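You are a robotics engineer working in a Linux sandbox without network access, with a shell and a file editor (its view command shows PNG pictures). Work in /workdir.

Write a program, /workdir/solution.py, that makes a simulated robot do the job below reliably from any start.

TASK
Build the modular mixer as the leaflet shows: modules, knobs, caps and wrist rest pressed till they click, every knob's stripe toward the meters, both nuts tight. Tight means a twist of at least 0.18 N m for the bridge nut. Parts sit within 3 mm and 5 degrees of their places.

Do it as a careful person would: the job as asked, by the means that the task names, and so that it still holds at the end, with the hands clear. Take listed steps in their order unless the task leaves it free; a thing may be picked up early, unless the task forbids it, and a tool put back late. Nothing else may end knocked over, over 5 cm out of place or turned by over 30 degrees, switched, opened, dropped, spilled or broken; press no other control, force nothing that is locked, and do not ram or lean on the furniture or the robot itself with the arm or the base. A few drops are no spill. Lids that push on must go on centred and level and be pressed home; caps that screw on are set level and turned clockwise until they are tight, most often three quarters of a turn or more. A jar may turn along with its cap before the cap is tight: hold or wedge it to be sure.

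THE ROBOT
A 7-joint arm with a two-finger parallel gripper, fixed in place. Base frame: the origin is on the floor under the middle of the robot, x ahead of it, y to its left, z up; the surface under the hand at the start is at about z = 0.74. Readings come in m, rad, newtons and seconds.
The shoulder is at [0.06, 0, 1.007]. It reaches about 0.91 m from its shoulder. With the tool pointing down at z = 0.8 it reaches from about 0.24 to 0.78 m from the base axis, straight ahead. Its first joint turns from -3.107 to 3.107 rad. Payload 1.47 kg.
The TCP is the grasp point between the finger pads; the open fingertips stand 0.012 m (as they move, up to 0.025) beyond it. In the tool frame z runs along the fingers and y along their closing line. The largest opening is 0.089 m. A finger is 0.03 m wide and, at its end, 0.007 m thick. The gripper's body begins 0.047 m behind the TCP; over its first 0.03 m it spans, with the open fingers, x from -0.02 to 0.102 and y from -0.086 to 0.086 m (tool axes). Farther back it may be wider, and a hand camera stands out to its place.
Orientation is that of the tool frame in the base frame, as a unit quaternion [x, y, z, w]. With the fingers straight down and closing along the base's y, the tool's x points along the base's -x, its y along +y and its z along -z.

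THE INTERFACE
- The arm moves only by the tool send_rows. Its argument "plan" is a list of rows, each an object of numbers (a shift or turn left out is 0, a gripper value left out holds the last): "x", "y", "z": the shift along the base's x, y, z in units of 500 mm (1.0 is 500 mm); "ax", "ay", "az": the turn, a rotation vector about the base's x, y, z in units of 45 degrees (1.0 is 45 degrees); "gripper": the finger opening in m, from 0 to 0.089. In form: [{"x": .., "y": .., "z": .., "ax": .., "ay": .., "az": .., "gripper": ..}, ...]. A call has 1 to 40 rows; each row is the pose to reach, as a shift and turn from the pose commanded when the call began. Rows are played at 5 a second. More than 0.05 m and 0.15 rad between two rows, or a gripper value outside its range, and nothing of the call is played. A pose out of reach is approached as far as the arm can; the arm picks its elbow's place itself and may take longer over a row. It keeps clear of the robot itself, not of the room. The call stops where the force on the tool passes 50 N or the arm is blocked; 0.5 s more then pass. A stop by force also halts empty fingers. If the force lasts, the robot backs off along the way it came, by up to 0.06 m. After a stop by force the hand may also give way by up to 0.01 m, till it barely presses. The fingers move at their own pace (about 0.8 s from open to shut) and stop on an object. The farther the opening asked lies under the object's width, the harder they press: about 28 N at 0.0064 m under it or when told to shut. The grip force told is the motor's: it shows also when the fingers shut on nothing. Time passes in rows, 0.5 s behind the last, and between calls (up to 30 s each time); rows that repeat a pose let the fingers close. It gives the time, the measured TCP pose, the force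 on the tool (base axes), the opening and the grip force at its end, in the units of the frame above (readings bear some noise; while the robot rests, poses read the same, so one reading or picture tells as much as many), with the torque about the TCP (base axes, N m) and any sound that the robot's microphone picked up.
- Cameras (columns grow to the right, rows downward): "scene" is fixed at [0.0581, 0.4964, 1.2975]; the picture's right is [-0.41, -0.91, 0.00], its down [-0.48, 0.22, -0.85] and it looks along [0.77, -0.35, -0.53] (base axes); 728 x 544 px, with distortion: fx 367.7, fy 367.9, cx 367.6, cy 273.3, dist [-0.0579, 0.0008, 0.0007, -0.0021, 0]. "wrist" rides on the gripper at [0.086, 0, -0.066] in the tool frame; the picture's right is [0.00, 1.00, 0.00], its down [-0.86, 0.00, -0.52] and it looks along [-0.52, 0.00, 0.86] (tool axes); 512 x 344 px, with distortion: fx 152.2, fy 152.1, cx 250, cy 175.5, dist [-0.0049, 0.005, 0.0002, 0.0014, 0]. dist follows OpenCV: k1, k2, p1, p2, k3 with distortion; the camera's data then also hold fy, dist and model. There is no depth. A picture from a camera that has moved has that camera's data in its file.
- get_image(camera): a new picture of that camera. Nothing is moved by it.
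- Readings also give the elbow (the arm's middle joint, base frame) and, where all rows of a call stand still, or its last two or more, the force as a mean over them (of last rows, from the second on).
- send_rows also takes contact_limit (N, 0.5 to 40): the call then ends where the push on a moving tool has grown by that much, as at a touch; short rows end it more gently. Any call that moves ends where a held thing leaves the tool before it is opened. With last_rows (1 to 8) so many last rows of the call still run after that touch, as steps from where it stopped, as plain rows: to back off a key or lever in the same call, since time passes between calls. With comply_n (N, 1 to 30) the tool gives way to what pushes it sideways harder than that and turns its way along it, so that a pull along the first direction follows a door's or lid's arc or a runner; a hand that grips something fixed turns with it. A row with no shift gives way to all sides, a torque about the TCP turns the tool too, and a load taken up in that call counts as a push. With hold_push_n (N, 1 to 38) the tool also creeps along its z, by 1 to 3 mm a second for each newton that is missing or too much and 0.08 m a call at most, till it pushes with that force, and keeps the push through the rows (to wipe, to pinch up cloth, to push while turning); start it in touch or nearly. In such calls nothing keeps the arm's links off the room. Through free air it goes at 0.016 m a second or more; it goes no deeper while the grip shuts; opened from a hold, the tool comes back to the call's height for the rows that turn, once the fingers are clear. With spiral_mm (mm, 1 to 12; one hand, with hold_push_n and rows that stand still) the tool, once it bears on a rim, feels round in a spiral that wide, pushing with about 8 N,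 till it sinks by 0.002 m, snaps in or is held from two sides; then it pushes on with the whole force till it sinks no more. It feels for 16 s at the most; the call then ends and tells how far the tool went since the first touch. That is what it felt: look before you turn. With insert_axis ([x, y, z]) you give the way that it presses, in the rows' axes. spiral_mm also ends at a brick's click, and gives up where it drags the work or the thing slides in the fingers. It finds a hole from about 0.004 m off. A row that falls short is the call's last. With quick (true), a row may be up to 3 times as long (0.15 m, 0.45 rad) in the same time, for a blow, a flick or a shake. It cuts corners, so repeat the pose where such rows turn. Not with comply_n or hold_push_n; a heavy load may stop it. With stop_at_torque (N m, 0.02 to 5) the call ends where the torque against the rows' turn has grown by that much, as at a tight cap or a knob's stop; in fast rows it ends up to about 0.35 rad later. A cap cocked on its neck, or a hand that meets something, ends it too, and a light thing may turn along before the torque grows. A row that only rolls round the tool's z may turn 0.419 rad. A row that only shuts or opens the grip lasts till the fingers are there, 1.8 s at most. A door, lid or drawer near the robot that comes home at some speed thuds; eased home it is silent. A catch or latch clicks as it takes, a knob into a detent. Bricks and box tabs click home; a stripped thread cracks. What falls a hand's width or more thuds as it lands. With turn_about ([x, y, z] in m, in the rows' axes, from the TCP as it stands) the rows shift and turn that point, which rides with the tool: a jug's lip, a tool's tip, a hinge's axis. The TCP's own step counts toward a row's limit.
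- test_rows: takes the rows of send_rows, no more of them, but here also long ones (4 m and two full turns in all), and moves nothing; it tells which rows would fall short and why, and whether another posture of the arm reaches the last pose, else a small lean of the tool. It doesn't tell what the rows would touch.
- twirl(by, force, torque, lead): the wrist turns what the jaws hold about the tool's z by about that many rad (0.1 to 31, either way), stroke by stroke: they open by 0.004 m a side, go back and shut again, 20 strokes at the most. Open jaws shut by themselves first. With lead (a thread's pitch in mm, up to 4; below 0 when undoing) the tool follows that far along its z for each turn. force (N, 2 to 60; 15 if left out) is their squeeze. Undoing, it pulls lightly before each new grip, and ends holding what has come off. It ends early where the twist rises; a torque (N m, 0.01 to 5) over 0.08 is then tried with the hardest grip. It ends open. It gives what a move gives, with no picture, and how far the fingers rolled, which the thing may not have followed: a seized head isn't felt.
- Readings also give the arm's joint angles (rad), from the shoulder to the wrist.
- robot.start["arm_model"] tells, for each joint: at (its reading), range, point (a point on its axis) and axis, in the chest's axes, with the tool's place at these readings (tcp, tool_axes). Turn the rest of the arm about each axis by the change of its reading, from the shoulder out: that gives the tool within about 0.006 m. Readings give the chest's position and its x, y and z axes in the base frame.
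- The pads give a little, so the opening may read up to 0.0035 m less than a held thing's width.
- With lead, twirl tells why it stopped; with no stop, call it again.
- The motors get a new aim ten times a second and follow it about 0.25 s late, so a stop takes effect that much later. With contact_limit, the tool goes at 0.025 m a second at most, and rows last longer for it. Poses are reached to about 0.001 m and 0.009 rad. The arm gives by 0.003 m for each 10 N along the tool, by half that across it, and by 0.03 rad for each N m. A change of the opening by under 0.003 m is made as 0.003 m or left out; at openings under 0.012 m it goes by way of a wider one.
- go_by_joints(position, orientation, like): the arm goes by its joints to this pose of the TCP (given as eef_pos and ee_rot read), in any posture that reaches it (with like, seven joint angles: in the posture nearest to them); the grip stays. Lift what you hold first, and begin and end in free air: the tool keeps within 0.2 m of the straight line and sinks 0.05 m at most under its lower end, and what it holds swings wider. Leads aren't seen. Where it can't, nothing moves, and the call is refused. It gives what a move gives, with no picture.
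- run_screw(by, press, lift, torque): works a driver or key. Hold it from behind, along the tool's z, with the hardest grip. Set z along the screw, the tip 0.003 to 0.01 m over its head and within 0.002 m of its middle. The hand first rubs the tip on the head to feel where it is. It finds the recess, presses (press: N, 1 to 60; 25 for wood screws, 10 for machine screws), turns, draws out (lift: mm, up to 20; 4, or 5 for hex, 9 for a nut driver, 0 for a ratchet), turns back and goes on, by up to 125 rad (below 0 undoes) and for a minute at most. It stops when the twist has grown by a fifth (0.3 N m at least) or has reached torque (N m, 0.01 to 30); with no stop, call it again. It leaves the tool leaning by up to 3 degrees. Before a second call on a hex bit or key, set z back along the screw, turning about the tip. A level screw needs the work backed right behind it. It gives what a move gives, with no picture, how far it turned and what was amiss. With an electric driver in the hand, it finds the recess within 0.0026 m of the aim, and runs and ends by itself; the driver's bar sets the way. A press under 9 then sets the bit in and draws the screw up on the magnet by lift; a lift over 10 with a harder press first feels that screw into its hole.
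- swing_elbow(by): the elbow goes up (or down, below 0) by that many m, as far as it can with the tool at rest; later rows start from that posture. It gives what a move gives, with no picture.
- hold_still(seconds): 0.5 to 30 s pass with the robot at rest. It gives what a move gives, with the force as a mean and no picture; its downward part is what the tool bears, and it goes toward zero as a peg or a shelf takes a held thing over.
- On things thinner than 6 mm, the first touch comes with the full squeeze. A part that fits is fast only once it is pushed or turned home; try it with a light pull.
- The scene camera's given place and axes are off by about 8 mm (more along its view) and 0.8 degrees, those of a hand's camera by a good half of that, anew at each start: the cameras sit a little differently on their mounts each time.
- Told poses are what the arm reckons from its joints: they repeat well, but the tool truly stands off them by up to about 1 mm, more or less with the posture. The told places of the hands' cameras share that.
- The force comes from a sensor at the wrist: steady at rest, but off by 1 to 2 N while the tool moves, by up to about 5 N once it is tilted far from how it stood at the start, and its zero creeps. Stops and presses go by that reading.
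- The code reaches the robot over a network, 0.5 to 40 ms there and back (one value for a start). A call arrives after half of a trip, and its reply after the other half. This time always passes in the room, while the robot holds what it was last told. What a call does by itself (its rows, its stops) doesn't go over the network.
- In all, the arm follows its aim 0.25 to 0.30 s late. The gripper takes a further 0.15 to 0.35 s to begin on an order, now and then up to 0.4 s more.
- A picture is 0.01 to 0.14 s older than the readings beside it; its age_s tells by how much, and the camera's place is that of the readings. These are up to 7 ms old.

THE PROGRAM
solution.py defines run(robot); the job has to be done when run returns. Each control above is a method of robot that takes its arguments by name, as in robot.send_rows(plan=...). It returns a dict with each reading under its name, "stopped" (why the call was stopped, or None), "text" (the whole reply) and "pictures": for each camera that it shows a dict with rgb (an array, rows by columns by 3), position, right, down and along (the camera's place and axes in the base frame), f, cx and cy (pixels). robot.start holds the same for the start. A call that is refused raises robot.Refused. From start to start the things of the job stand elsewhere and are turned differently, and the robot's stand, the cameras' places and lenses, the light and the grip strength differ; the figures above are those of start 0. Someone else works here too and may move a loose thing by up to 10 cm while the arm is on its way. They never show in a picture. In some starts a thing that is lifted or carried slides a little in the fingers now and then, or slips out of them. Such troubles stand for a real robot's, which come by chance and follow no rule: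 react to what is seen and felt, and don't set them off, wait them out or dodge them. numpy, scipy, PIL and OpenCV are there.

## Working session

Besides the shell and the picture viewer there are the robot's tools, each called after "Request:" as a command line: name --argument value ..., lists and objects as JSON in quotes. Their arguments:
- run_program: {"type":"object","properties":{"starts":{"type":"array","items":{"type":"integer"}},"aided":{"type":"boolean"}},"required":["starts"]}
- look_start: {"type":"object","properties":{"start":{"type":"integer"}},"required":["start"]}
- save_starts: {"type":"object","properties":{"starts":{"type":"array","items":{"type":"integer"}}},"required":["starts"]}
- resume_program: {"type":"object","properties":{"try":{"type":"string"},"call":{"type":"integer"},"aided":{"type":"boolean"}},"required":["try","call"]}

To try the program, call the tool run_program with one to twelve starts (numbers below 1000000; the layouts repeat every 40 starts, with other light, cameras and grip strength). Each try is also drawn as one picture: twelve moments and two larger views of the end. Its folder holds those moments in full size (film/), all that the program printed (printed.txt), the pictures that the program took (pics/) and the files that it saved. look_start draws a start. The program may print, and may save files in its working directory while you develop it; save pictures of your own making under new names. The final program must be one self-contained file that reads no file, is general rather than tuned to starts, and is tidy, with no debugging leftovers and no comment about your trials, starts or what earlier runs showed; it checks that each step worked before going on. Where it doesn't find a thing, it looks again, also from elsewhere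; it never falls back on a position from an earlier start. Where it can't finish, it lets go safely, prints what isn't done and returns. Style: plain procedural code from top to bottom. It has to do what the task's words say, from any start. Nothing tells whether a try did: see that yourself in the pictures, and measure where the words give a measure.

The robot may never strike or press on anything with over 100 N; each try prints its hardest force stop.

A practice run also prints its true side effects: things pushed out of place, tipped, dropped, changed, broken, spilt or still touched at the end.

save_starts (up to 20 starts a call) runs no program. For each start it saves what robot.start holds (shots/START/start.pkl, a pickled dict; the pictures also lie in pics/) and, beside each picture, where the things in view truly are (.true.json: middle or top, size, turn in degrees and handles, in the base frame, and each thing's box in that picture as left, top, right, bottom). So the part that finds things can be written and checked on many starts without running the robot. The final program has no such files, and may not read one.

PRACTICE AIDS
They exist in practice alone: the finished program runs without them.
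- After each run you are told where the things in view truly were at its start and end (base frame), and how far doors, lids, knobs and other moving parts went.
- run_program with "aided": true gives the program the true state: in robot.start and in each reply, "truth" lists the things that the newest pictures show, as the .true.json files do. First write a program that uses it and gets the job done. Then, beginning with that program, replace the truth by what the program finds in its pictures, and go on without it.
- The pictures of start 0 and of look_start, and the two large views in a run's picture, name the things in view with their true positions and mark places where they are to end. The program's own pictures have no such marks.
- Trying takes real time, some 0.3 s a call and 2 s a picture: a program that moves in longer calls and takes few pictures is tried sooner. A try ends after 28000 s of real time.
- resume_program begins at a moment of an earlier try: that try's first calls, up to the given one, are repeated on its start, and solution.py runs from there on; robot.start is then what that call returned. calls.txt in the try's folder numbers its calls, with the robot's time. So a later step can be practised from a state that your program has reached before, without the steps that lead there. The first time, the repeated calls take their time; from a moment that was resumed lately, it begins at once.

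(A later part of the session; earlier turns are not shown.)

Request:
run_program --starts '[160,164,176,179,191,192,193,194,196,197,198,199]' --aided true

```text
start 160: the program ran to its end; ended at 1343 s after 497 calls; force stops 0; side effects: none; picture: runs/020_start160/film.png
truly, at the start (base frame, m): mixer frame middle [0.57, 0.153, 0.783], turned -174.0 degrees; meter bridge middle [0.852, -0.179, 0.755], turned -172.0 degrees; microphone module middle [0.657, 0.479, 0.768], turned -85.0 degrees; guitar module middle [0.663, 0.341, 0.768], turned -96.0 degrees; line module middle [0.601, 0.579, 0.768], turned -95.0 degrees; master module middle [0.655, 0.41, 0.768], turned -90.0 degrees; push-on knob middle [0.816, -0.068, 0.749], turned -1.0 degrees; push-on knob middle [0.596, -0.329, 0.749], turned -43.0 degrees; push-on knob middle [0.754, -0.103, 0.749], turned -80.0 degrees; push-on knob middle [0.607, -0.171, 0.749], turned 56.0 degrees; push-on knob middle [0.651, -0.147, 0.749], turned -114.0 degrees; push-on knob middle [0.539, -0.266, 0.749], turned 93.0 degrees; push-on knob middle [0.626, -0.033, 0.749], turned 113.0 degrees; push-on knob middle [0.541, -0.045, 0.749], turned -104.0 degrees; fader cap middle [0.511, -0.091, 0.748], turned 123.0 degrees; fader cap middle [0.561, -0.22, 0.748], turned -50.0 degrees
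truly, at the end (base frame, m): mixer frame middle [0.57, 0.153, 0.783], turned -174.0 degrees; meter bridge middle [0.581, 0.051, 0.8], turned -174.0 degrees; microphone module middle [0.635, 0.162, 0.776], turned -174.0 degrees; guitar module middle [0.591, 0.158, 0.776], turned -174.0 degrees; line module middle [0.548, 0.153, 0.776], turned -175.0 degrees; master module middle [0.504, 0.149, 0.776], turned -174.0 degrees; push-on knob middle [0.51, 0.087, 0.795], turned -173.0 degrees; push-on knob middle [0.554, 0.092, 0.795], turned -174.0 degrees; push-on knob middle [0.641, 0.101, 0.795], turned -174.0 degrees; push-on knob middle [0.598, 0.096, 0.795], turned -176.0 degrees; push-on knob middle [0.55, 0.126, 0.795], turned -175.0 degrees; push-on knob middle [0.507, 0.121, 0.795], turned -174.0 degrees; push-on knob middle [0.638, 0.134, 0.795], turned -174.0 degrees; push-on knob middle [0.594, 0.13, 0.795], turned -174.0 degrees; fader cap middle [0.498, 0.207, 0.793], turned -174.0 degrees; fader cap middle [0.542, 0.211, 0.793], turned 6.0 degrees
The mixer is built.
calls 497 lost miss

start 164: the program ran to its end; ended at 1265 s after 462 calls; force stops 0; side effects: none; picture: runs/020_start164/film.png
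truly, at the start (base frame, m): mixer frame middle [0.542, 0.113, 0.783], turned -88.0 degrees; meter bridge middle [0.672, -0.237, 0.755], turned -95.0 degrees; microphone module middle [0.618, 0.432, 0.768], turned -93.0 degrees; guitar module middle [0.567, 0.286, 0.768], turned -85.0 degrees; line module middle [0.504, 0.569, 0.761], turned 70.0 degrees; master module middle [0.577, 0.36, 0.768], turned -94.0 degrees; push-on knob middle [0.55, -0.07, 0.749], turned 46.0 degrees; push-on knob middle [0.616, -0.068, 0.749], turned 48.0 degrees; push-on knob middle [0.602, -0.359, 0.749], turned 77.0 degrees; push-on knob middle [0.529, -0.407, 0.749], turned -96.0 degrees; push-on knob middle [0.382, 0.142, 0.749], turned 20.0 degrees; push-on knob middle [0.559, -0.242, 0.749], turned 117.0 degrees; push-on knob middle [0.429, -0.245, 0.749], turned 69.0 degrees; push-on knob middle [0.374, 0.015, 0.749], turned 180.0 degrees; fader cap middle [0.559, -0.16, 0.748], turned 57.0 degrees; fader cap middle [0.498, -0.153, 0.748], turned -152.0 degrees
truly, at the end (base frame, m): mixer frame middle [0.542, 0.113, 0.783], turned -88.0 degrees; meter bridge middle [0.646, 0.118, 0.8], turned -88.0 degrees; microphone module middle [0.537, 0.178, 0.776], turned -88.0 degrees; guitar module middle [0.539, 0.135, 0.776], turned -88.0 degrees; line module middle [0.541, 0.091, 0.776], turned -88.0 degrees; master module middle [0.543, 0.047, 0.776], turned -87.0 degrees; push-on knob middle [0.604, 0.049, 0.795], turned -87.0 degrees; push-on knob middle [0.603, 0.093, 0.795], turned -87.0 degrees; push-on knob middle [0.599, 0.181, 0.795], turned -88.0 degrees; push-on knob middle [0.601, 0.137, 0.795], turned -86.0 degrees; push-on knob middle [0.571, 0.048, 0.795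], turned -87.0 degrees; push-on knob middle [0.567, 0.136, 0.795], turned -87.0 degrees; push-on knob middle [0.569, 0.092, 0.795], turned -87.0 degrees; push-on knob middle [0.565, 0.18, 0.795], turned -87.0 degrees; fader cap middle [0.481, 0.132, 0.793], turned 93.0 degrees; fader cap middle [0.479, 0.176, 0.793], turned -88.0 degrees
The mixer is built.
calls 462 lost miss

start 176: the program ran to its end; ended at 1346 s after 490 calls; force stops 2, the hardest at 65 N; side effects: none; picture: runs/020_start176/film.png
truly, at the start (base frame, m): mixer frame middle [0.534, 0.036, 0.783], turned 92.0 degrees; meter bridge middle [0.727, -0.313, 0.755], turned -178.0 degrees; microphone module middle [0.577, 0.334, 0.768], turned -83.0 degrees; guitar module middle [0.312, 0.026, 0.761], turned 6.0 degrees; line module middle [0.553, 0.474, 0.761], turned 73.0 degrees; master module middle [0.484, 0.222, 0.768], turned -85.0 degrees; push-on knob middle [0.328, -0.193, 0.749], turned 34.0 degrees; push-on knob middle [0.423, -0.321, 0.749], turned -82.0 degrees; push-on knob middle [0.449, -0.138, 0.749], turned -69.0 degrees; push-on knob middle [0.476, -0.335, 0.749], turned 45.0 degrees; push-on knob middle [0.377, 0.028, 0.749], turned -128.0 degrees; push-on knob middle [0.607, -0.124, 0.749], turned 18.0 degrees; push-on knob middle [0.372, -0.421, 0.749], turned -49.0 degrees; push-on knob middle [0.324, -0.129, 0.749], turned 81.0 degrees; fader cap middle [0.524, -0.176, 0.748], turned -73.0 degrees; fader cap middle [0.431, -0.447, 0.748], turned -68.0 degrees
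truly, at the end (base frame, m): mixer frame middle [0.547, 0.028, 0.783], turned 98.0 degrees; meter bridge middle [0.727, -0.313, 0.755], turned -178.0 degrees; microphone module middle [0.578, -0.166, 0.761], turned 63.0 degrees; guitar module middle [0.552, 0.006, 0.776], turned 98.0 degrees; line module middle [0.546, 0.05, 0.776], turned 98.0 degrees; master module middle [0.54, 0.094, 0.776], turned 98.0 degrees; push-on knob middle [0.479, 0.085, 0.795], turned 97.0 degrees; push-on knob middle [0.498, -0.046, 0.768], turned 101.0 degrees; push-on knob middle [0.485, 0.041, 0.795], turned 98.0 degrees; push-on knob middle [0.476, -0.335, 0.749], turned 45.0 degrees; push-on knob middle [0.543, -0.304, 0.749], turned 105.0 degrees; push-on knob middle [0.513, 0.09, 0.795], turned 98.0 degrees; push-on knob middle [0.372, -0.421, 0.749], turned -49.0 degrees; push-on knob middle [0.449, -0.16, 0.749], turned 97.0 degrees; fader cap middle [0.517, -0.252, 0.748], turned -176.0 degrees; fader cap middle [0.431, -0.447, 0.748], turned -68.0 degrees
Stopped: a knob can't be found or mounted
Not in place: red knob, red knob, blue knob, blue knob, blue knob, white cap, white cap, white cap, white cap, bridge, rest, gold nut, gold nut
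calls 490 lost fra206 cap278 kno315 miss mod114 Pkno182 Pkno311

start 179: the program ran to its end; ended at 1498 s after 537 calls; force stops 0; side effects: none; picture: runs/020_start179/film.png
truly, at the start (base frame, m): mixer frame middle [0.628, -0.006, 0.783], turned 6.0 degrees; meter bridge middle [0.597, -0.264, 0.755], turned -93.0 degrees; microphone module middle [0.622, 0.341, 0.761], turned -89.0 degrees; guitar module middle [0.616, 0.199, 0.761], turned 90.0 degrees; line module middle [0.58, 0.526, 0.761], turned -60.0 degrees; master module middle [0.604, 0.263, 0.768], turned -89.0 degrees; push-on knob middle [0.674, -0.271, 0.749], turned -3.0 degrees; push-on knob middle [0.57, -0.411, 0.749], turned 164.0 degrees; push-on knob middle [0.504, -0.349, 0.749], turned 116.0 degrees; push-on knob middle [0.456, -0.107, 0.749], turned 30.0 degrees; push-on knob middle [0.417, -0.203, 0.749], turned -137.0 degrees; push-on knob middle [0.802, -0.157, 0.749], turned -34.0 degrees; push-on knob middle [0.816, -0.216, 0.749], turned 86.0 degrees; push-on knob middle [0.553, -0.509, 0.749], turned 137.0 degrees; fader cap middle [0.672, -0.38, 0.748], turned 74.0 degrees; fader cap middle [0.459, -0.26, 0.748], turned -23.0 degrees
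truly, at the end (base frame, m): mixer frame middle [0.629, -0.006, 0.783], turned 6.0 degrees; meter bridge middle [0.619, 0.097, 0.8], turned 6.0 degrees; microphone module middle [0.563, -0.015, 0.776], turned 6.0 degrees; guitar module middle [0.607, -0.01, 0.776], turned 6.0 degrees; line module middle [0.651, -0.006, 0.776], turned 6.0 degrees; master module middle [0.694, -0.001, 0.776], turned 6.0 degrees; push-on knob middle [0.644, 0.056, 0.795], turned 3.0 degrees; push-on knob middle [0.557, 0.047, 0.795], turned 5.0 degrees; push-on knob middle [0.6, 0.051, 0.795], turned 5.0 degrees; push-on knob middle [0.688, 0.06, 0.795], turned 6.0 degrees; push-on knob middle [0.691, 0.027, 0.795], turned 6.0 degrees; push-on knob middle [0.604, 0.018, 0.795], turned 2.0 degrees; push-on knob middle [0.56, 0.013, 0.795], turned 6.0 degrees; push-on knob middle [0.648, 0.022, 0.795], turned 5.0 degrees; fader cap middle [0.657, -0.063, 0.793], turned -175.0 degrees; fader cap middle [0.701, -0.059, 0.793], turned 6.0 degrees
The mixer is built.
calls 537 lost mod80 miss

start 191: the program ran to its end; ended at 1541 s after 576 calls; force stops 0; side effects: none; picture: runs/020_start191/film.png
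truly, at the start (base frame, m): mixer frame middle [0.578, 0.05, 0.783], turned -90.0 degrees; meter bridge middle [0.664, -0.257, 0.755], turned -94.0 degrees; microphone module middle [0.653, 0.545, 0.761], turned -117.0 degrees; guitar module middle [0.514, 0.241, 0.761], turned -90.0 degrees; line module middle [0.621, 0.421, 0.761], turned 84.0 degrees; master module middle [0.597, 0.337, 0.768], turned -89.0 degrees; push-on knob middle [0.543, -0.297, 0.749], turned 86.0 degrees; push-on knob middle [0.421, -0.071, 0.749], turned 125.0 degrees; push-on knob middle [0.571, -0.166, 0.749], turned 12.0 degrees; push-on knob middle [0.73, -0.225, 0.749], turned 33.0 degrees; push-on knob middle [0.437, -0.21, 0.749], turned -26.0 degrees; push-on knob middle [0.719, -0.135, 0.749], turned -32.0 degrees; push-on knob middle [0.588, -0.373, 0.749], turned 18.0 degrees; push-on knob middle [0.494, -0.43, 0.749], turned -21.0 degrees; fader cap middle [0.475, -0.298, 0.748], turned 159.0 degrees; fader cap middle [0.404, -0.003, 0.748], turned 35.0 degrees
truly, at the end (base frame, m): mixer frame middle [0.578, 0.05, 0.783], turned -90.0 degrees; meter bridge middle [0.681, 0.05, 0.8], turned -90.0 degrees; microphone module middle [0.575, 0.116, 0.776], turned -90.0 degrees; guitar module middle [0.575, 0.072, 0.776], turned -90.0 degrees; line module middle [0.575, 0.028, 0.776], turned -90.0 degrees; master module middle [0.575, -0.016, 0.776], turned -90.0 degrees; push-on knob middle [0.637, 0.116, 0.795], turned -90.0 degrees; push-on knob middle [0.637, -0.016, 0.795], turned -90.0 degrees; push-on knob middle [0.637, 0.028, 0.795], turned -90.0 degrees; push-on knob middle [0.637, 0.072, 0.795], turned -90.0 degrees; push-on knob middle [0.603, -0.016,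 0.795], turned -90.0 degrees; push-on knob middle [0.603, 0.116, 0.795], turned -90.0 degrees; push-on knob middle [0.603, 0.028, 0.795], turned -89.0 degrees; push-on knob middle [0.603, 0.072, 0.795], turned -90.0 degrees; fader cap middle [0.517, 0.072, 0.793], turned -90.0 degrees; fader cap middle [0.517, 0.116, 0.793], turned 91.0 degrees
The mixer is built.
calls 576 lost mod33 mod51 nut541 miss

start 192: the program ran to its end; ended at 1404 s after 530 calls; force stops 0; side effects: none; picture: runs/020_start192/film.png
truly, at the start (base frame, m): mixer frame middle [0.428, 0.05, 0.783], turned -90.0 degrees; meter bridge middle [0.545, -0.189, 0.755], turned -91.0 degrees; microphone module middle [0.471, 0.379, 0.768], turned -87.0 degrees; guitar module middle [0.468, 0.226, 0.761], turned 101.0 degrees; line module middle [0.553, 0.532, 0.761], turned 39.0 degrees; master module middle [0.482, 0.312, 0.768], turned -92.0 degrees; push-on knob middle [0.375, -0.208, 0.749], turned -17.0 degrees; push-on knob middle [0.328, -0.183, 0.749], turned 113.0 degrees; push-on knob middle [0.274, 0.129, 0.749], turned -135.0 degrees; push-on knob middle [0.338, -0.104, 0.749], turned 114.0 degrees; push-on knob middle [0.443, -0.2, 0.749], turned 140.0 degrees; push-on knob middle [0.485, -0.103, 0.749], turned -171.0 degrees; push-on knob middle [0.466, -0.294, 0.749], turned -122.0 degrees; push-on knob middle [0.312, -0.381, 0.749], turned 132.0 degrees; fader cap middle [0.238, -0.22, 0.748], turned 19.0 degrees; fader cap middle [0.247, 0.037, 0.748], turned 130.0 degrees
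truly, at the end (base frame, m): mixer frame middle [0.428, 0.05, 0.783], turned -90.0 degrees; meter bridge middle [0.531, 0.049, 0.8], turned -90.0 degrees; microphone module middle [0.425, 0.116, 0.776], turned -90.0 degrees; guitar module middle [0.425, 0.072, 0.776], turned -90.0 degrees; line module middle [0.425, 0.028, 0.776], turned -90.0 degrees; master module middle [0.425, -0.016, 0.776], turned -90.0 degrees; push-on knob middle [0.487, -0.016, 0.795], turned -89.0 degrees; push-on knob middle [0.487, 0.028, 0.795], turned -90.0 degrees; push-on knob middle [0.487, 0.116, 0.795], turned -91.0 degrees; push-on knob middle [0.487, 0.072, 0.795], turned -90.0 degrees; push-on knob middle [0.453, 0.072, 0.795], turned -90.0 degrees; push-on knob middle [0.453, 0.116, 0.795], turned -91.0 degrees; push-on knob middle [0.453, -0.016, 0.795], turned -90.0 degrees; push-on knob middle [0.453, 0.028, 0.795], turned -91.0 degrees; fader cap middle [0.367, 0.072, 0.793], turned 91.0 degrees; fader cap middle [0.367, -0.016, 0.793], turned 91.0 degrees
The mixer is built.
calls 530 lost mod90 miss

start 193: the program ran to its end; ended at 1356 s after 492 calls; force stops 0; side effects: none; picture: runs/020_start193/film.png
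truly, at the start (base frame, m): mixer frame middle [0.571, 0.12, 0.783], turned 1.0 degrees; meter bridge middle [0.611, -0.161, 0.755], turned -95.0 degrees; microphone module middle [0.521, 0.497, 0.761], turned 89.0 degrees; guitar module middle [0.55, 0.343, 0.768], turned -92.0 degrees; line module middle [0.583, 0.629, 0.761], turned -57.0 degrees; master module middle [0.555, 0.41, 0.768], turned -90.0 degrees; push-on knob middle [0.356, -0.17, 0.749], turned -155.0 degrees; push-on knob middle [0.675, -0.208, 0.749], turned 169.0 degrees; push-on knob middle [0.358, 0.127, 0.749], turned -150.0 degrees; push-on knob middle [0.365, -0.046, 0.749], turned -119.0 degrees; push-on knob middle [0.472, -0.196, 0.749], turned -57.0 degrees; push-on knob middle [0.377, -0.103, 0.749], turned -51.0 degrees; push-on knob middle [0.666, -0.098, 0.749], turned -160.0 degrees; push-on knob middle [0.365, -0.213, 0.749], turned -98.0 degrees; fader cap middle [0.535, -0.148, 0.748], turned -143.0 degrees; fader cap middle [0.478, -0.109, 0.748], turned 131.0 degrees
truly, at the end (base frame, m): mixer frame middle [0.571, 0.12, 0.783], turned 1.0 degrees; meter bridge middle [0.569, 0.223, 0.8], turned 1.0 degrees; microphone module middle [0.505, 0.116, 0.776], turned 1.0 degrees; guitar module middle [0.549, 0.117, 0.776], turned 1.0 degrees; line module middle [0.593, 0.118, 0.776], turned 2.0 degrees; master module middle [0.637, 0.119, 0.776], turned 1.0 degrees; push-on knob middle [0.636, 0.181, 0.795], turned 1.0 degrees; push-on knob middle [0.592, 0.18, 0.795], turned 2.0 degrees; push-on knob middle [0.504, 0.178, 0.795], turned 1.0 degrees; push-on knob middle [0.548, 0.179, 0.795], turned 2.0 degrees; push-on knob middle [0.592, 0.146, 0.795], turned 1.0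 degrees; push-on knob middle [0.549, 0.145, 0.795], turned 1.0 degrees; push-on knob middle [0.505, 0.144, 0.795], turned 2.0 degrees; push-on knob middle [0.636, 0.147, 0.795], turned 1.0 degrees; fader cap middle [0.639, 0.061, 0.793], turned -179.0 degrees; fader cap middle [0.551, 0.059, 0.793], turned -178.0 degrees
The mixer is built.
calls 492 lost bri387 miss

start 194: the program ran to its end; ended at 1443 s after 534 calls; force stops 0; side effects: none; picture: runs/020_start194/film.png
truly, at the start (base frame, m): mixer frame middle [0.586, -0.007, 0.783], turned -87.0 degrees; meter bridge middle [0.713, -0.377, 0.755], turned 97.0 degrees; microphone module middle [0.585, 0.338, 0.761], turned 92.0 degrees; guitar module middle [0.626, 0.175, 0.761], turned -100.0 degrees; line module middle [0.623, 0.484, 0.761], turned -93.0 degrees; master module middle [0.633, 0.263, 0.768], turned -91.0 degrees; push-on knob middle [0.451, -0.287, 0.749], turned 10.0 degrees; push-on knob middle [0.545, -0.35, 0.749], turned 68.0 degrees; push-on knob middle [0.427, -0.201, 0.749], turned 56.0 degrees; push-on knob middle [0.545, -0.211, 0.749], turned -161.0 degrees; push-on knob middle [0.411, 0.102, 0.749], turned -17.0 degrees; push-on knob middle [0.715, -0.156, 0.749], turned 1.0 degrees; push-on knob middle [0.406, 0.047, 0.749], turned -116.0 degrees; push-on knob middle [0.549, -0.496, 0.749], turned 112.0 degrees; fader cap middle [0.622, -0.299, 0.748], turned 57.0 degrees; fader cap middle [0.705, -0.214, 0.748], turned -169.0 degrees
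truly, at the end (base frame, m): mixer frame middle [0.586, -0.007, 0.783], turned -87.0 degrees; meter bridge middle [0.689, -0.001, 0.8], turned -87.0 degrees; microphone module middle [0.58, 0.059, 0.776], turned -87.0 degrees; guitar module middle [0.582, 0.015, 0.776], turned -87.0 degrees; line module middle [0.585, -0.029, 0.776], turned -87.0 degrees; master module middle [0.587, -0.073, 0.776], turned -87.0 degrees; push-on knob middle [0.646, -0.026, 0.795], turned -87.0 degrees; push-on knob middle [0.644, 0.018, 0.795], turned -86.0 degrees; push-on knob middle [0.649, -0.07, 0.795], turned -88.0 degrees; push-on knob middle [0.642, 0.062, 0.795], turned -87.0 degrees; push-on knob middle [0.612, -0.027, 0.795], turned -87.0 degrees; push-on knob middle [0.615, -0.071, 0.795], turned -88.0 degrees; push-on knob middle [0.608, 0.061, 0.795], turned -87.0 degrees; push-on knob middle [0.61, 0.017, 0.795], turned -87.0 degrees; fader cap middle [0.524, 0.012, 0.793], turned 94.0 degrees; fader cap middle [0.522, 0.056, 0.793], turned -88.0 degrees
The mixer is built.
calls 534 lost cap334 miss

start 196: the program ran to its end; ended at 1609 s after 572 calls; force stops 0; side effects: none; picture: runs/020_start196/film.png
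truly, at the start (base frame, m): mixer frame middle [0.607, 0.01, 0.783], turned -93.0 degrees; meter bridge middle [0.663, -0.285, 0.755], turned -87.0 degrees; microphone module middle [0.661, 0.436, 0.761], turned 5.0 degrees; guitar module middle [0.58, 0.184, 0.768], turned -88.0 degrees; line module middle [0.482, 0.413, 0.761], turned 83.0 degrees; master module middle [0.605, 0.26, 0.768], turned -90.0 degrees; push-on knob middle [0.553, -0.2, 0.749], turned 70.0 degrees; push-on knob middle [0.516, -0.337, 0.749], turned -76.0 degrees; push-on knob middle [0.424, -0.173, 0.749], turned 164.0 degrees; push-on knob middle [0.731, -0.164, 0.749], turned -125.0 degrees; push-on knob middle [0.419, -0.212, 0.749], turned -17.0 degrees; push-on knob middle [0.498, -0.463, 0.749], turned 140.0 degrees; push-on knob middle [0.465, -0.237, 0.749], turned -21.0 degrees; push-on knob middle [0.473, -0.405, 0.749], turned -60.0 degrees; fader cap middle [0.57, -0.314, 0.748], turned 127.0 degrees; fader cap middle [0.553, -0.453, 0.748], turned -106.0 degrees
truly, at the end (base frame, m): mixer frame middle [0.607, 0.01, 0.783], turned -93.0 degrees; meter bridge middle [0.711, 0.004, 0.8], turned -93.0 degrees; microphone module middle [0.609, 0.076, 0.776], turned -93.0 degrees; guitar module middle [0.606, 0.032, 0.776], turned -93.0 degrees; line module middle [0.604, -0.012, 0.776], turned -94.0 degrees; master module middle [0.601, -0.056, 0.776], turned -93.0 degrees; push-on knob middle [0.671, 0.072, 0.795], turned -94.0 degrees; push-on knob middle [0.663, -0.06, 0.795], turned -93.0 degrees; push-on knob middle [0.668, 0.028, 0.795], turned -94.0 degrees; push-on knob middle [0.665, -0.016, 0.795], turned -93.0 degrees; push-on knob middle [0.632, -0.014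, 0.795], turned -93.0 degrees; push-on knob middle [0.637, 0.074, 0.795], turned -93.0 degrees; push-on knob middle [0.629, -0.058, 0.795], turned -93.0 degrees; push-on knob middle [0.634, 0.03, 0.795], turned -93.0 degrees; fader cap middle [0.543, -0.053, 0.793], turned 87.0 degrees; fader cap middle [0.548, 0.035, 0.793], turned -93.0 degrees
The mixer is built.
calls 572 lost mod128 bri443 miss mod168

start 197: the program ran to its end; ended at 1349 s after 491 calls; force stops 0; side effects: none; picture: runs/020_start197/film.png
truly, at the start (base frame, m): mixer frame middle [0.511, 0.087, 0.783], turned -174.0 degrees; meter bridge middle [0.681, -0.133, 0.755], turned 93.0 degrees; microphone module middle [0.636, 0.432, 0.768], turned -91.0 degrees; guitar module middle [0.587, 0.269, 0.768], turned -87.0 degrees; line module middle [0.662, 0.542, 0.761], turned -102.0 degrees; master module middle [0.586, 0.355, 0.768], turned -89.0 degrees; push-on knob middle [0.378, -0.082, 0.749], turned 116.0 degrees; push-on knob middle [0.525, -0.422, 0.749], turned -158.0 degrees; push-on knob middle [0.454, -0.237, 0.749], turned 180.0 degrees; push-on knob middle [0.47, -0.182, 0.749], turned -29.0 degrees; push-on knob middle [0.72, 0.011, 0.749], turned 92.0 degrees; push-on knob middle [0.682, 0.085, 0.749], turned 116.0 degrees; push-on knob middle [0.553, -0.214, 0.749], turned -160.0 degrees; push-on knob middle [0.399, -0.137, 0.749], turned -165.0 degrees; fader cap middle [0.615, -0.103, 0.748], turned -142.0 degrees; fader cap middle [0.654, -0.351, 0.748], turned -70.0 degrees
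truly, at the end (base frame, m): mixer frame middle [0.511, 0.087, 0.783], turned -174.0 degrees; meter bridge middle [0.523, -0.015, 0.8], turned -174.0 degrees; microphone module middle [0.577, 0.097, 0.776], turned -174.0 degrees; guitar module middle [0.533, 0.092, 0.776], turned -174.0 degrees; line module middle [0.489, 0.087, 0.776], turned -174.0 degrees; master module middle [0.445, 0.083, 0.776], turned -174.0 degrees; push-on knob middle [0.452, 0.021, 0.795], turned -174.0 degrees; push-on knob middle [0.583, 0.035, 0.795], turned -174.0 degrees; push-on knob middle [0.539, 0.03, 0.796], turned -173.0 degrees; push-on knob middle [0.496, 0.026, 0.795], turned -174.0 degrees; push-on knob middle [0.536, 0.064, 0.796], turned -175.0 degrees; push-on knob middle [0.58, 0.069, 0.795], turned -174.0 degrees; push-on knob middle [0.448, 0.055, 0.795], turned -174.0 degrees; push-on knob middle [0.492, 0.06, 0.795], turned -174.0 degrees; fader cap middle [0.571, 0.154, 0.793], turned -175.0 degrees; fader cap middle [0.483, 0.145, 0.793], turned 5.0 degrees
The mixer is built.
calls 491 lost miss

start 198: the program ran to its end; ended at 1369 s after 506 calls; force stops 0; side effects: none; picture: runs/020_start198/film.png
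truly, at the start (base frame, m): mixer frame middle [0.582, -0.047, 0.783], turned -89.0 degrees; meter bridge middle [0.65, -0.342, 0.755], turned 69.0 degrees; microphone module middle [0.592, 0.318, 0.768], turned -77.0 degrees; guitar module middle [0.62, 0.128, 0.768], turned -94.0 degrees; line module middle [0.497, 0.47, 0.761], turned 120.0 degrees; master module middle [0.598, 0.216, 0.768], turned -93.0 degrees; push-on knob middle [0.461, -0.214, 0.749], turned -78.0 degrees; push-on knob middle [0.552, -0.272, 0.749], turned 79.0 degrees; push-on knob middle [0.426, -0.121, 0.749], turned -122.0 degrees; push-on knob middle [0.408, -0.019, 0.749], turned -166.0 degrees; push-on knob middle [0.527, -0.411, 0.749], turned 170.0 degrees; push-on knob middle [0.675, -0.519, 0.749], turned -138.0 degrees; push-on knob middle [0.615, -0.579, 0.749], turned 75.0 degrees; push-on knob middle [0.501, -0.537, 0.749], turned -134.0 degrees; fader cap middle [0.493, -0.283, 0.748], turned -146.0 degrees; fader cap middle [0.472, -0.423, 0.748], turned 143.0 degrees
truly, at the end (base frame, m): mixer frame middle [0.582, -0.047, 0.783], turned -89.0 degrees; meter bridge middle [0.685, -0.045, 0.8], turned -89.0 degrees; microphone module middle [0.579, 0.019, 0.776], turned -89.0 degrees; guitar module middle [0.579, -0.025, 0.776], turned -89.0 degrees; line module middle [0.58, -0.069, 0.776], turned -89.0 degrees; master module middle [0.58, -0.113, 0.776], turned -89.0 degrees; push-on knob middle [0.642, -0.112, 0.795], turned -89.0 degrees; push-on knob middle [0.642, -0.068, 0.795], turned -89.0 degrees; push-on knob middle [0.641, -0.024, 0.795], turned -89.0 degrees; push-on knob middle [0.641, 0.02, 0.795], turned -89.0 degrees; push-on knob middle [0.607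, 0.019, 0.795], turned -88.0 degrees; push-on knob middle [0.607, -0.025, 0.795], turned -89.0 degrees; push-on knob middle [0.608, -0.113, 0.795], turned -89.0 degrees; push-on knob middle [0.608, -0.068, 0.795], turned -90.0 degrees; fader cap middle [0.521, 0.018, 0.793], turned -90.0 degrees; fader cap middle [0.521, -0.025, 0.793], turned -89.0 degrees
The mixer is built.
calls 506 lost kno128 miss

start 199: the program ran to its end; ended at 1427 s after 526 calls; force stops 0; side effects: none; picture: runs/020_start199/film.png
truly, at the start (base frame, m): mixer frame middle [0.592, 0.067, 0.783], turned -91.0 degrees; meter bridge middle [0.655, -0.294, 0.755], turned -88.0 degrees; microphone module middle [0.64, 0.3, 0.761], turned -88.0 degrees; guitar module middle [0.605, 0.235, 0.768], turned -90.0 degrees; line module middle [0.562, 0.41, 0.761], turned 112.0 degrees; master module middle [0.531, 0.593, 0.761], turned -103.0 degrees; push-on knob middle [0.47, -0.255, 0.749], turned -14.0 degrees; push-on knob middle [0.802, -0.27, 0.749], turned 52.0 degrees; push-on knob middle [0.434, -0.179, 0.749], turned 169.0 degrees; push-on knob middle [0.652, -0.101, 0.749], turned -82.0 degrees; push-on knob middle [0.598, -0.089, 0.749], turned 92.0 degrees; push-on knob middle [0.435, -0.319, 0.749], turned -27.0 degrees; push-on knob middle [0.518, -0.227, 0.749], turned 98.0 degrees; push-on knob middle [0.607, -0.149, 0.749], turned 166.0 degrees; fader cap middle [0.426, -0.095, 0.748], turned 82.0 degrees; fader cap middle [0.479, -0.353, 0.748], turned 137.0 degrees
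truly, at the end (base frame, m): mixer frame middle [0.592, 0.067, 0.783], turned -91.0 degrees; meter bridge middle [0.696, 0.064, 0.8], turned -91.0 degrees; microphone module middle [0.591, 0.133, 0.776], turned -91.0 degrees; guitar module middle [0.59, 0.089, 0.776], turned -92.0 degrees; line module middle [0.589, 0.045, 0.776], turned -92.0 degrees; master module middle [0.588, 0.001, 0.776], turned -92.0 degrees; push-on knob middle [0.651, 0.043, 0.795], turned -92.0 degrees; push-on knob middle [0.652, 0.087, 0.795], turned -91.0 degrees; push-on knob middle [0.653, 0.131, 0.795], turned -92.0 degrees; push-on knob middle [0.65, -0.001, 0.795], turned -92.0 degrees; push-on knob middle [0.619, 0.132, 0.795], turned -92.0 degrees; push-on knob middle [0.616, 0.0, 0.795], turned -91.0 degrees; push-on knob middle [0.617, 0.044, 0.795], turned -92.0 degrees; push-on knob middle [0.618, 0.088, 0.795], turned -90.0 degrees; fader cap middle [0.531, 0.047, 0.793], turned 89.0 degrees; fader cap middle [0.532, 0.091, 0.793], turned 89.0 degrees
The mixer is built.
calls 526 lost mod110 miss
```

```bash
cd /workdir; cat dev/core_plan.py dev/core_arm.py
```

```text
# ---------------------------------------------------------------- room to move

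GAP = 0.006
HAND_SKINS = {}


def hand_skin(opening):
    """Points on the fingers, the gripper's body, its camera and the wrist, in the tool frame."""
    key = int(round(opening / MM))
    if key not in HAND_SKINS:
        body = [(-0.025, 0.106, -0.05, 0.05, -0.1, -0.044), (-0.044, 0.044, -0.06, 0.06, -0.16, -0.06),
                (-0.055, 0.055, -0.055, 0.055, -0.31, -0.16)]
        HAND_SKINS[key] = np.vstack([skin(hand_boxes(key * MM)[1:], 0.005), skin(body, 0.011)])
    return HAND_SKINS[key]


def lift_for(tool, points, relief):
    """How far the hand, as these points, and the wrist's joint would have to rise to be above the relief."""
    joint = tool[:3, 3] - 0.247 * tool[:3, 2] - 0.076 * wrist(tool[:3, 3], tool[:3, 2])[1]
    return rise(np.vstack([apply(tool, points), joint + 0.055 * (np.array(circle(8) + [0 * UP]) - UP)]), relief).max()


def fits(tool, opening, relief):
    return reachable(tool, 0.009) and lift_for(tool, hand_skin(opening), relief) < -0.0015


def ground(spare=0.0, without=None):
    """The relief of the parts, widened by so much, and of the tall things; a frame that isn't found may be anywhere."""
    return np.maximum(cv2.dilate(heights(without), disc(spare)), np.maximum(state["tall"], 0.095 * (things[0]["pose"] is None)))


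def travel(target, opening=None):
    """Up, across and down onto the target. A held part is kept low, just clear of what it passes."""
    part, start = held(), state["aim"]
    points = hand_skin(state["width"] if opening is None else opening)
    if part:
        points = np.vstack([points, apply(part["grip"], MODELS[part["kind"]]["skin"])])
    relief, spare = (ground(0.01), 0.012) if part else (ground(0.016), 0.025)
    ways = []
    for radius in (1.0, 0.62, 0.5, 0.4):
        stops = [polar(t) for t in (start, start, target, target)]
        stops[1][1], stops[2][1] = min(stops[1][1], radius), min(stops[2][1], radius)
        way = [start] + [p for a, b in zip(stops, stops[1:]) if np.any(a != b) for p in sweep(a, b)[1:]]
        level = np.array([p[2, 3] for p in way])
        needed = level + spare + np.array([lift_for(p, points, relief) for p in way])
        needed = ndimage.maximum_filter1d(needed if part else np.maximum(needed, level), 5, mode="nearest")
        needed[[0, -1]] = np.maximum(needed, level)[[0, -1]]
        apart = np.abs(np.subtract.outer(np.arange(len(way)), np.arange(len(way))))
        way = [shifted(p, UP * up) for p, up in zip(way, np.max(needed - 0.018 * apart, 1) - level)]
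        ways.append((max(p[2, 3] for p in way) + 0.001 * len(way) + 0.1 * sum(not reachable(p) for p in way), way))
    way = min(ways, key=lambda w: w[0])[1]
    rows = straight(start, way[0], 0.02 if part else 0.04) + way + way[-1:] + straight(way[-1], target, 0.02 if part else 0.04)
    stopped = play(rows + [target], opening)
    if stopped:
        move(shifted(state["tool"], UP * 0.05), step=0.02)
    return stopped


def over(tool, opening, least):
    """The pose straight above this one from which the hand, opened so far, is clear of everything."""
    return shifted(tool, UP * max(least, lift_for(tool, hand_skin(opening), ground(0.004)) + 0.012))


# ---------------------------------------------------------------- how to take a part and where to put it

STEEPEST = np.cos(np.radians(57))
LET_GO_TILTS = {"module": (0,), "bridge": (0, 36), "rest": (0, 42), "knob": (0, 15, 28), "cap": (0, 15, 28), "nut": (0, 15, 25)}


def underside(place):
    """The part's own axis that points down."""
    down = -place[2, :3]
    return np.sign(down) * (np.abs(down) == np.abs(down).max())


def grips(thing, relief, pitches, shifts=(0,), rolls=(0,)):
    """Ways to pinch a part where it lies, the best first. The hand may be pitched about its closing line, shifted along
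    the fingers' width or rolled off the part's faces. "reach" is the hand's pose at the part, "grip" the part's in the hand."""
    place, found, down, roomy = thing["pose"], [], underside(thing["pose"]), ground(0.006, thing)
    level = [pinch for pinch in MODELS[thing["kind"]]["pinches"] if abs(pinch[1] @ down) < 0.1]
    for pinch, way, pitch, shift, roll in product(level, (1, -1), np.radians(pitches), shifts, np.radians(rolls)):
        centre, axis, width, depths, drawback = pinch
        y, z = way * axis, down * np.cos(pitch) + np.cross(axis, down) * np.sin(pitch)
        square, opening = pose(centre, np.column_stack([np.cross(y, z), y, z])), width + 2 * GAP + 0.04 * abs(roll)
        for depth in depths:
            back = pose((shift * MM, 0, depth - fingertip(width)))
            reach = square @ pose(turn=(roll, 0, 0)) @ back
            tool = place @ reach
            if -tool[2, 2] > STEEPEST and fits(tool, opening, relief):
                balks = sum(np.linalg.norm((tool - t)[:3, 2:] * (0.03, 1)) < 0.006 and abs(tool[:, 1] @ t[:, 1]) > 0.97
                            for t in state["balked"])
                cost = (drawback + 0.5 * pitch ** 2 + 70 * (depths[0] - depth) + 0.02 * spin_of(tool) ** 2 + 0.04 * abs(shift)
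                        + 2 * abs(roll) + 0.3 * (lift_for(tool, hand_skin(opening), roomy) > 0) + 0.7 * balks)
                found.append({"cost": cost, "reach": reach, "grip": inverse(square @ back), "width": width,
                              "opening": opening, "drawback": drawback})
    return sorted(found, key=lambda g: g["cost"])


def free_seats(thing):
    """The free seats on the frame that this part belongs on, in each turn that it may have there."""
    taken = [t["seat"][:3, 3] for t in things if "seat" in t]
    turns = {"cap": 2, "rest": 2, "nut": 12}.get(thing["kind"], 1)
    return [seat @ pose(turn=UP * 2 * np.pi * i / turns) for kind, colour, seat in SEATS for i in range(turns)
            if kind == thing["kind"] and thing["colour"] in (None, colour) and not any(np.allclose(seat[:3, 3], t) for t in taken)]


def plan_mounting(thing, relief):
    """A grip with which a part that stands upright on the table goes straight onto a seat, or None."""
    if not upright(thing) or propped(thing):
        return None
    place, plans, at_seat = thing["pose"], [], ground(without=thing)
    for grip in [g for g in grips(thing, relief, (0,)) if g["drawback"] < 0.5][:40]:
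        for seat in free_seats(thing):
            tool = things[0]["pose"] @ seat @ inverse(grip["grip"])
            cost = grip["cost"] + 0.03 * spin_of(tool) ** 2 + 0.02 * abs(spin_of(tool) - spin_of(place @ inverse(grip["grip"])))
            if thing["kind"] == "knob":
                cost += 0.15 * (1 - grip["grip"][0, 1]) + 0.3 * abs(grip["grip"][1, 1])
            plans.append((cost, tool, dict(grip, seat=seat)))
    return next((plan for _, tool, plan in sorted(plans, key=lambda p: p[0]) if fits(tool, plan["width"] + 0.008, at_seat)), None)


def laid(kind, place, down):
    """The part turned the shortest way till this side of it is down, and lowered onto the table."""
    now = place[:3, :3] @ down / np.linalg.norm(down)
    axis = np.cross(now, -UP)
    turn = pose(turn=axis / max(np.linalg.norm(axis), 1e-9) * np.arccos(np.clip(-now[2], -1, 1)))
    place = pose(place[:3, 3], turn[:3, :3] @ place[:3, :3])
    return shifted(place, UP * (TABLE - apply(place, MODELS[kind]["corners"])[:, 2].min()))


def turn_overs(thing, relief):
    """Ways to turn a part a quarter turn toward upright: a grip, the side to let go on, the side that it ends on."""
    kind, place, down = thing["kind"], thing["pose"], underside(thing["pose"])
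    sides = np.array(SIDES[:1] if down[2] < 0.5 else SIDES[2:], float)
    ways = []
    for grip in grips(thing, relief, (0, 20, -20, 30, -30, 38, -38, 45, -45, 52, -52)):
        for side in sides:
            for tilt in np.radians(LET_GO_TILTS[kind]):
                lean = side * np.cos(tilt) + down * np.sin(tilt)
                tool = laid(kind, place, lean) @ inverse(grip["grip"])
                if -tool[2, 2] > STEEPEST and apply(tool, hand_skin(grip["width"] + 0.008))[:, 2].min() > TABLE + 0.0015:
                    ways.append(dict(grip, cost=grip["cost"] + tilt ** 2 + 1 + tool[2, 2], lean=lean, side=side))
    return sorted(ways, key=lambda w: w["cost"])


def landings(thing, way, avoid=None):
    """Poses on a free part of the table at which the hand can let go of the part, the nearest first."""
    kind, shape = thing["kind"], MODELS[thing["kind"]]
    relief = ground(0.004, thing)
    free = state["top"] & (relief == 0)
    if avoid is not None:
        free[around(avoid, 0.07)] = False
    free = ndimage.distance_transform_edt(free) * CELL
    lying = laid(kind, thing["pose"], way["lean"])
    centre = apply(lying, shape["middle"])
    places = cells_at(0)[::12, ::12][free[::12, ::12] > 0.04]
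    radii = np.hypot(*places[:, :2].T)
    costs = np.linalg.norm(places - centre, axis=1) + 2 * np.maximum(np.abs(radii - 0.5) - 0.12, 0)
    yaws, given = np.radians(np.arange(-180, 180, 20)), []
    for index in np.argsort(costs[:, None] + 0.03 * np.abs(yaws), None)[:8000]:
        spot, yaw = places[index // len(yaws)], yaws[index % len(yaws)]
        if all(np.linalg.norm(spot - p) > 0.05 or abs(wrap(yaw - q)) > 0.8 for p, q in given):
            place = flat(*spot[:2], yaw, 0) @ shifted(lying, -centre * (1, 1, 0))
            tool = place @ inverse(way["grip"])
            if (free[cell_of(apply(place, shape["skin"][::3]))].min() > 0.024 and abs(spin_of(tool)) < 2.5
                    and fits(tool, way["width"] + 2 * GAP, relief)):
                given.append((spot, yaw))
                yield place


def moves(thing, relief):
    """Ways to take a part and lay it down again on the same side; awkward grips are tried only if there is no other."""
    kind, place = thing["kind"], thing["pose"]
    side = np.array(max(RESTS_ON[kind] + SIDES, key=lambda d: np.dot(d, -place[2, :3]) + 0.01 * (d in RESTS_ON[kind])), float)
    found = grips(thing, relief, range(-48, 49, 12))
    if not found and kind in SMALL:
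        found = grips(thing, relief, range(-54, 55, 6), shifts=(0, 5, -5, 9, -9))
    elif not found:
        found = grips(thing, relief, range(-48, 49, 12), rolls=(10, -10, 18, -18, 26, -26))
    return [dict(grip, lean=side, side=side) for grip in found]


def plan_next(thing):
    """What to do with a part: mount it, else turn it over, else move it to where one of these can be done."""
    kind, place, relief = thing["kind"], thing["pose"], ground()
    plan = plan_mounting(thing, relief)
    if plan:
        return plan
    for find_ways in [moves] if upright(thing) or propped(thing) else [turn_overs, moves]:
        for way in find_ways(thing, relief)[:16:2]:
            for landing in list(islice(landings(thing, way), 8)):
                thing["pose"] = laid(kind, landing, way["side"])
                good = plan_mounting(thing, ground()) if upright(thing) else turn_overs(thing, ground())
                thing["pose"], plan = place, plan or dict(way, landing=landing)
                if good:
                    return dict(way, landing=landing)
        if plan:
            return plan
    return None


def plan_clearing(thing):
    """A loose neighbour that keeps the hand from this part and a plan to move it away, or None twice."""
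    for other in sorted(loose(), key=lambda t: np.linalg.norm(middle(t) - middle(thing)))[1:6]:
        if moves(thing, ground(without=other)):
            for way in moves(other, ground())[:8]:
                for landing in landings(other, way, middle(thing)):
                    return other, dict(way, landing=landing)
    return None, None


# ---------------------------------------------------------------- the arm

SHOULDER = np.array([0.06, 0.0, 1.007])
WIDE = 0.089


def wrist(position, axis):
    """The wrist's distance from the shoulder, and where the tool's x points when the last joint is at zero."""
    p = position - 0.247 * axis - SHOULDER
    out = p - axis * (p @ axis)
    return np.hypot(np.linalg.norm(out) - 0.076, p @ axis), out / np.linalg.norm(out)


def spin_of(tool):
    out = wrist(tool[:3, 3], tool[:3, 2])[1]
    return np.arctan2(np.cross(tool[:3, 0], out) @ tool[:3, 2], out @ tool[:3, 0])


def tool_at(position, axis, spin):
    axis = axis / np.linalg.norm(axis)
    out = wrist(position, axis)[1]
    x = out * np.cos(spin) + np.cross(out, axis) * np.sin(spin)
    return pose(position, np.column_stack([x, np.cross(axis, x), axis]))


def reachable(tool, spare=0.0):
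    stretch = wrist(tool[:3, 3], tool[:3, 2])[0]
    behind_tool = tool[:3, 3] - 0.2 * tool[:3, 2]
    return (0.16 < stretch < 0.644 - spare and abs(spin_of(tool)) < 2.9 - 12 * spare
            and min(np.hypot(*tool[:2, 3]), np.hypot(*behind_tool[:2])) > 0.23 + spare)


def take_reading(reply):
    state["reply"], state["width"] = reply, reply["width"]
    state["tool"] = pose(reply["eef_pos"] + state["bias"], Rotation.from_quat(reply["ee_rot"]).as_matrix())
    if "heard" in reply["text"]:
        state["heard"] += reply["text"].split("heard")[1].splitlines()[0]
    return reply


def play(poses, opening=None, **limits):
    """Send poses as rows; returns why the arm stopped early, or None."""
    for first in range(0, len(poses), 40):
        rows, aim = [], state["aim"]
        for target in poses[first:first + 40]:
            values = np.r_[(target[:3, 3] - aim[:3, 3]) / 0.5, turn_between(aim, target) / (np.pi / 4)]
            rows.append(dict(zip(("x", "y", "z", "ax", "ay", "az"), values.tolist())))
            if opening is not None:
                rows[-1]["gripper"] = float(opening)
        reply = take_reading(state["robot"].send_rows(plan=rows, **limits))
        stopped = reply["stopped"] or ("out of reach" if "out of reach" in reply["text"] else None)
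        astray = np.linalg.norm(state["tool"][:3, 3] - target[:3, 3]) > 0.002
        state["aim"] = state["tool"] if stopped or astray or "hold_push_n" in limits else target
        if stopped:
            return stopped
    return None


def straight(a, b, step=0.04, turn_step=0.13):
    shift, turn = b[:3, 3] - a[:3, 3], turn_between(a, b)
    count = int(max(np.linalg.norm(shift) / step, np.linalg.norm(turn) / turn_step)) + 1
    return [pose(a[:3, 3] + shift * s, pose(turn=turn * s)[:3, :3] @ a[:3, :3]) for s in np.arange(1, count + 1) / count]


def move(target, opening=None, step=0.04, **limits):
    return play(straight(state["aim"], target, step) + [target], opening, **limits)


def set_grip(opening):
    return play([state["aim"]] * 3, opening)


def settle(target, within):
    """Reach a pose closely, by aiming off by what is left over."""
    stopped = move(target, step=0.01)
    for _ in range(3):
        shift, turn = target[:3, 3] - state["tool"][:3, 3], turn_between(state["tool"], target)
        if stopped or np.linalg.norm(shift[:2]) < within and np.linalg.norm(turn) < 8 * within:
            break
        stopped = move(pose(state["aim"][:3, 3] + shift * (0.8, 0.8, 0), pose(turn=turn)[:3, :3] @ state["aim"][:3, :3]))
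    return stopped


def polar(tool):
    """A tool pose as azimuth, radius, height, its axis seen from that azimuth, and the last joint's angle."""
    azimuth = heading(tool[:3, 3])
    return np.r_[azimuth, np.hypot(*tool[:2, 3]), tool[2, 3], tool[:3, 2] @ flat(0, 0, azimuth)[:3, :3], spin_of(tool)]


def from_polar(v):
    turn = flat(0, 0, v[0])[:3, :3]
    return tool_at(turn @ (v[1], 0, v[2]), turn @ v[3:6], v[6])


def sweep(a, b):
    """Poses from one polar pose to another, on an arc round the base."""
    count = 1
    while True:
        poses = [from_polar(v) for v in np.linspace(a, b, count + 1)]
        worst = max(max(np.linalg.norm(p[:3, 3] - q[:3, 3]) / 0.022, np.linalg.norm(turn_between(p, q)) / 0.13)
                    for p, q in zip(poses, poses[1:]))
        if worst < 1 and abs(a[6] - b[6]) < 2 * count:
            return poses
        count = max(count + 1, int(count * min(worst, 4)))


def look():
    """A picture from the hand's camera."""
    shot = make_shot(state["robot"].get_image(camera="wrist")["pictures"]["wrist"], state["width"])
    change = shot["tool"][:3, 3] - state["tool"][:3, 3]
    state["bias"], state["aim"], state["tool"] = state["bias"] + change, shifted(state["aim"], change), shot["tool"]
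    return shot


def outward(azimuth, radius, height, tilt, spin=0.0):
    return from_polar(np.array([azimuth, radius, height, np.sin(tilt), 0, -np.cos(tilt), spin]))


def unwind(target):
    """Go to a pose high over the table in the plain posture: elbow up, last joint near its middle."""
    take_reading(state["robot"].go_by_joints(
        position=(target[:3, 3] - state["bias"]).tolist(), orientation=Rotation.from_matrix(target[:3, :3]).as_quat().tolist(),
        like=[float(heading(target[:3, 3] - SHOULDER)), 0.0, 0.0, 2.0, 0.0, 1.0, -float(spin_of(target))]))
    state["aim"] = state["tool"]
```

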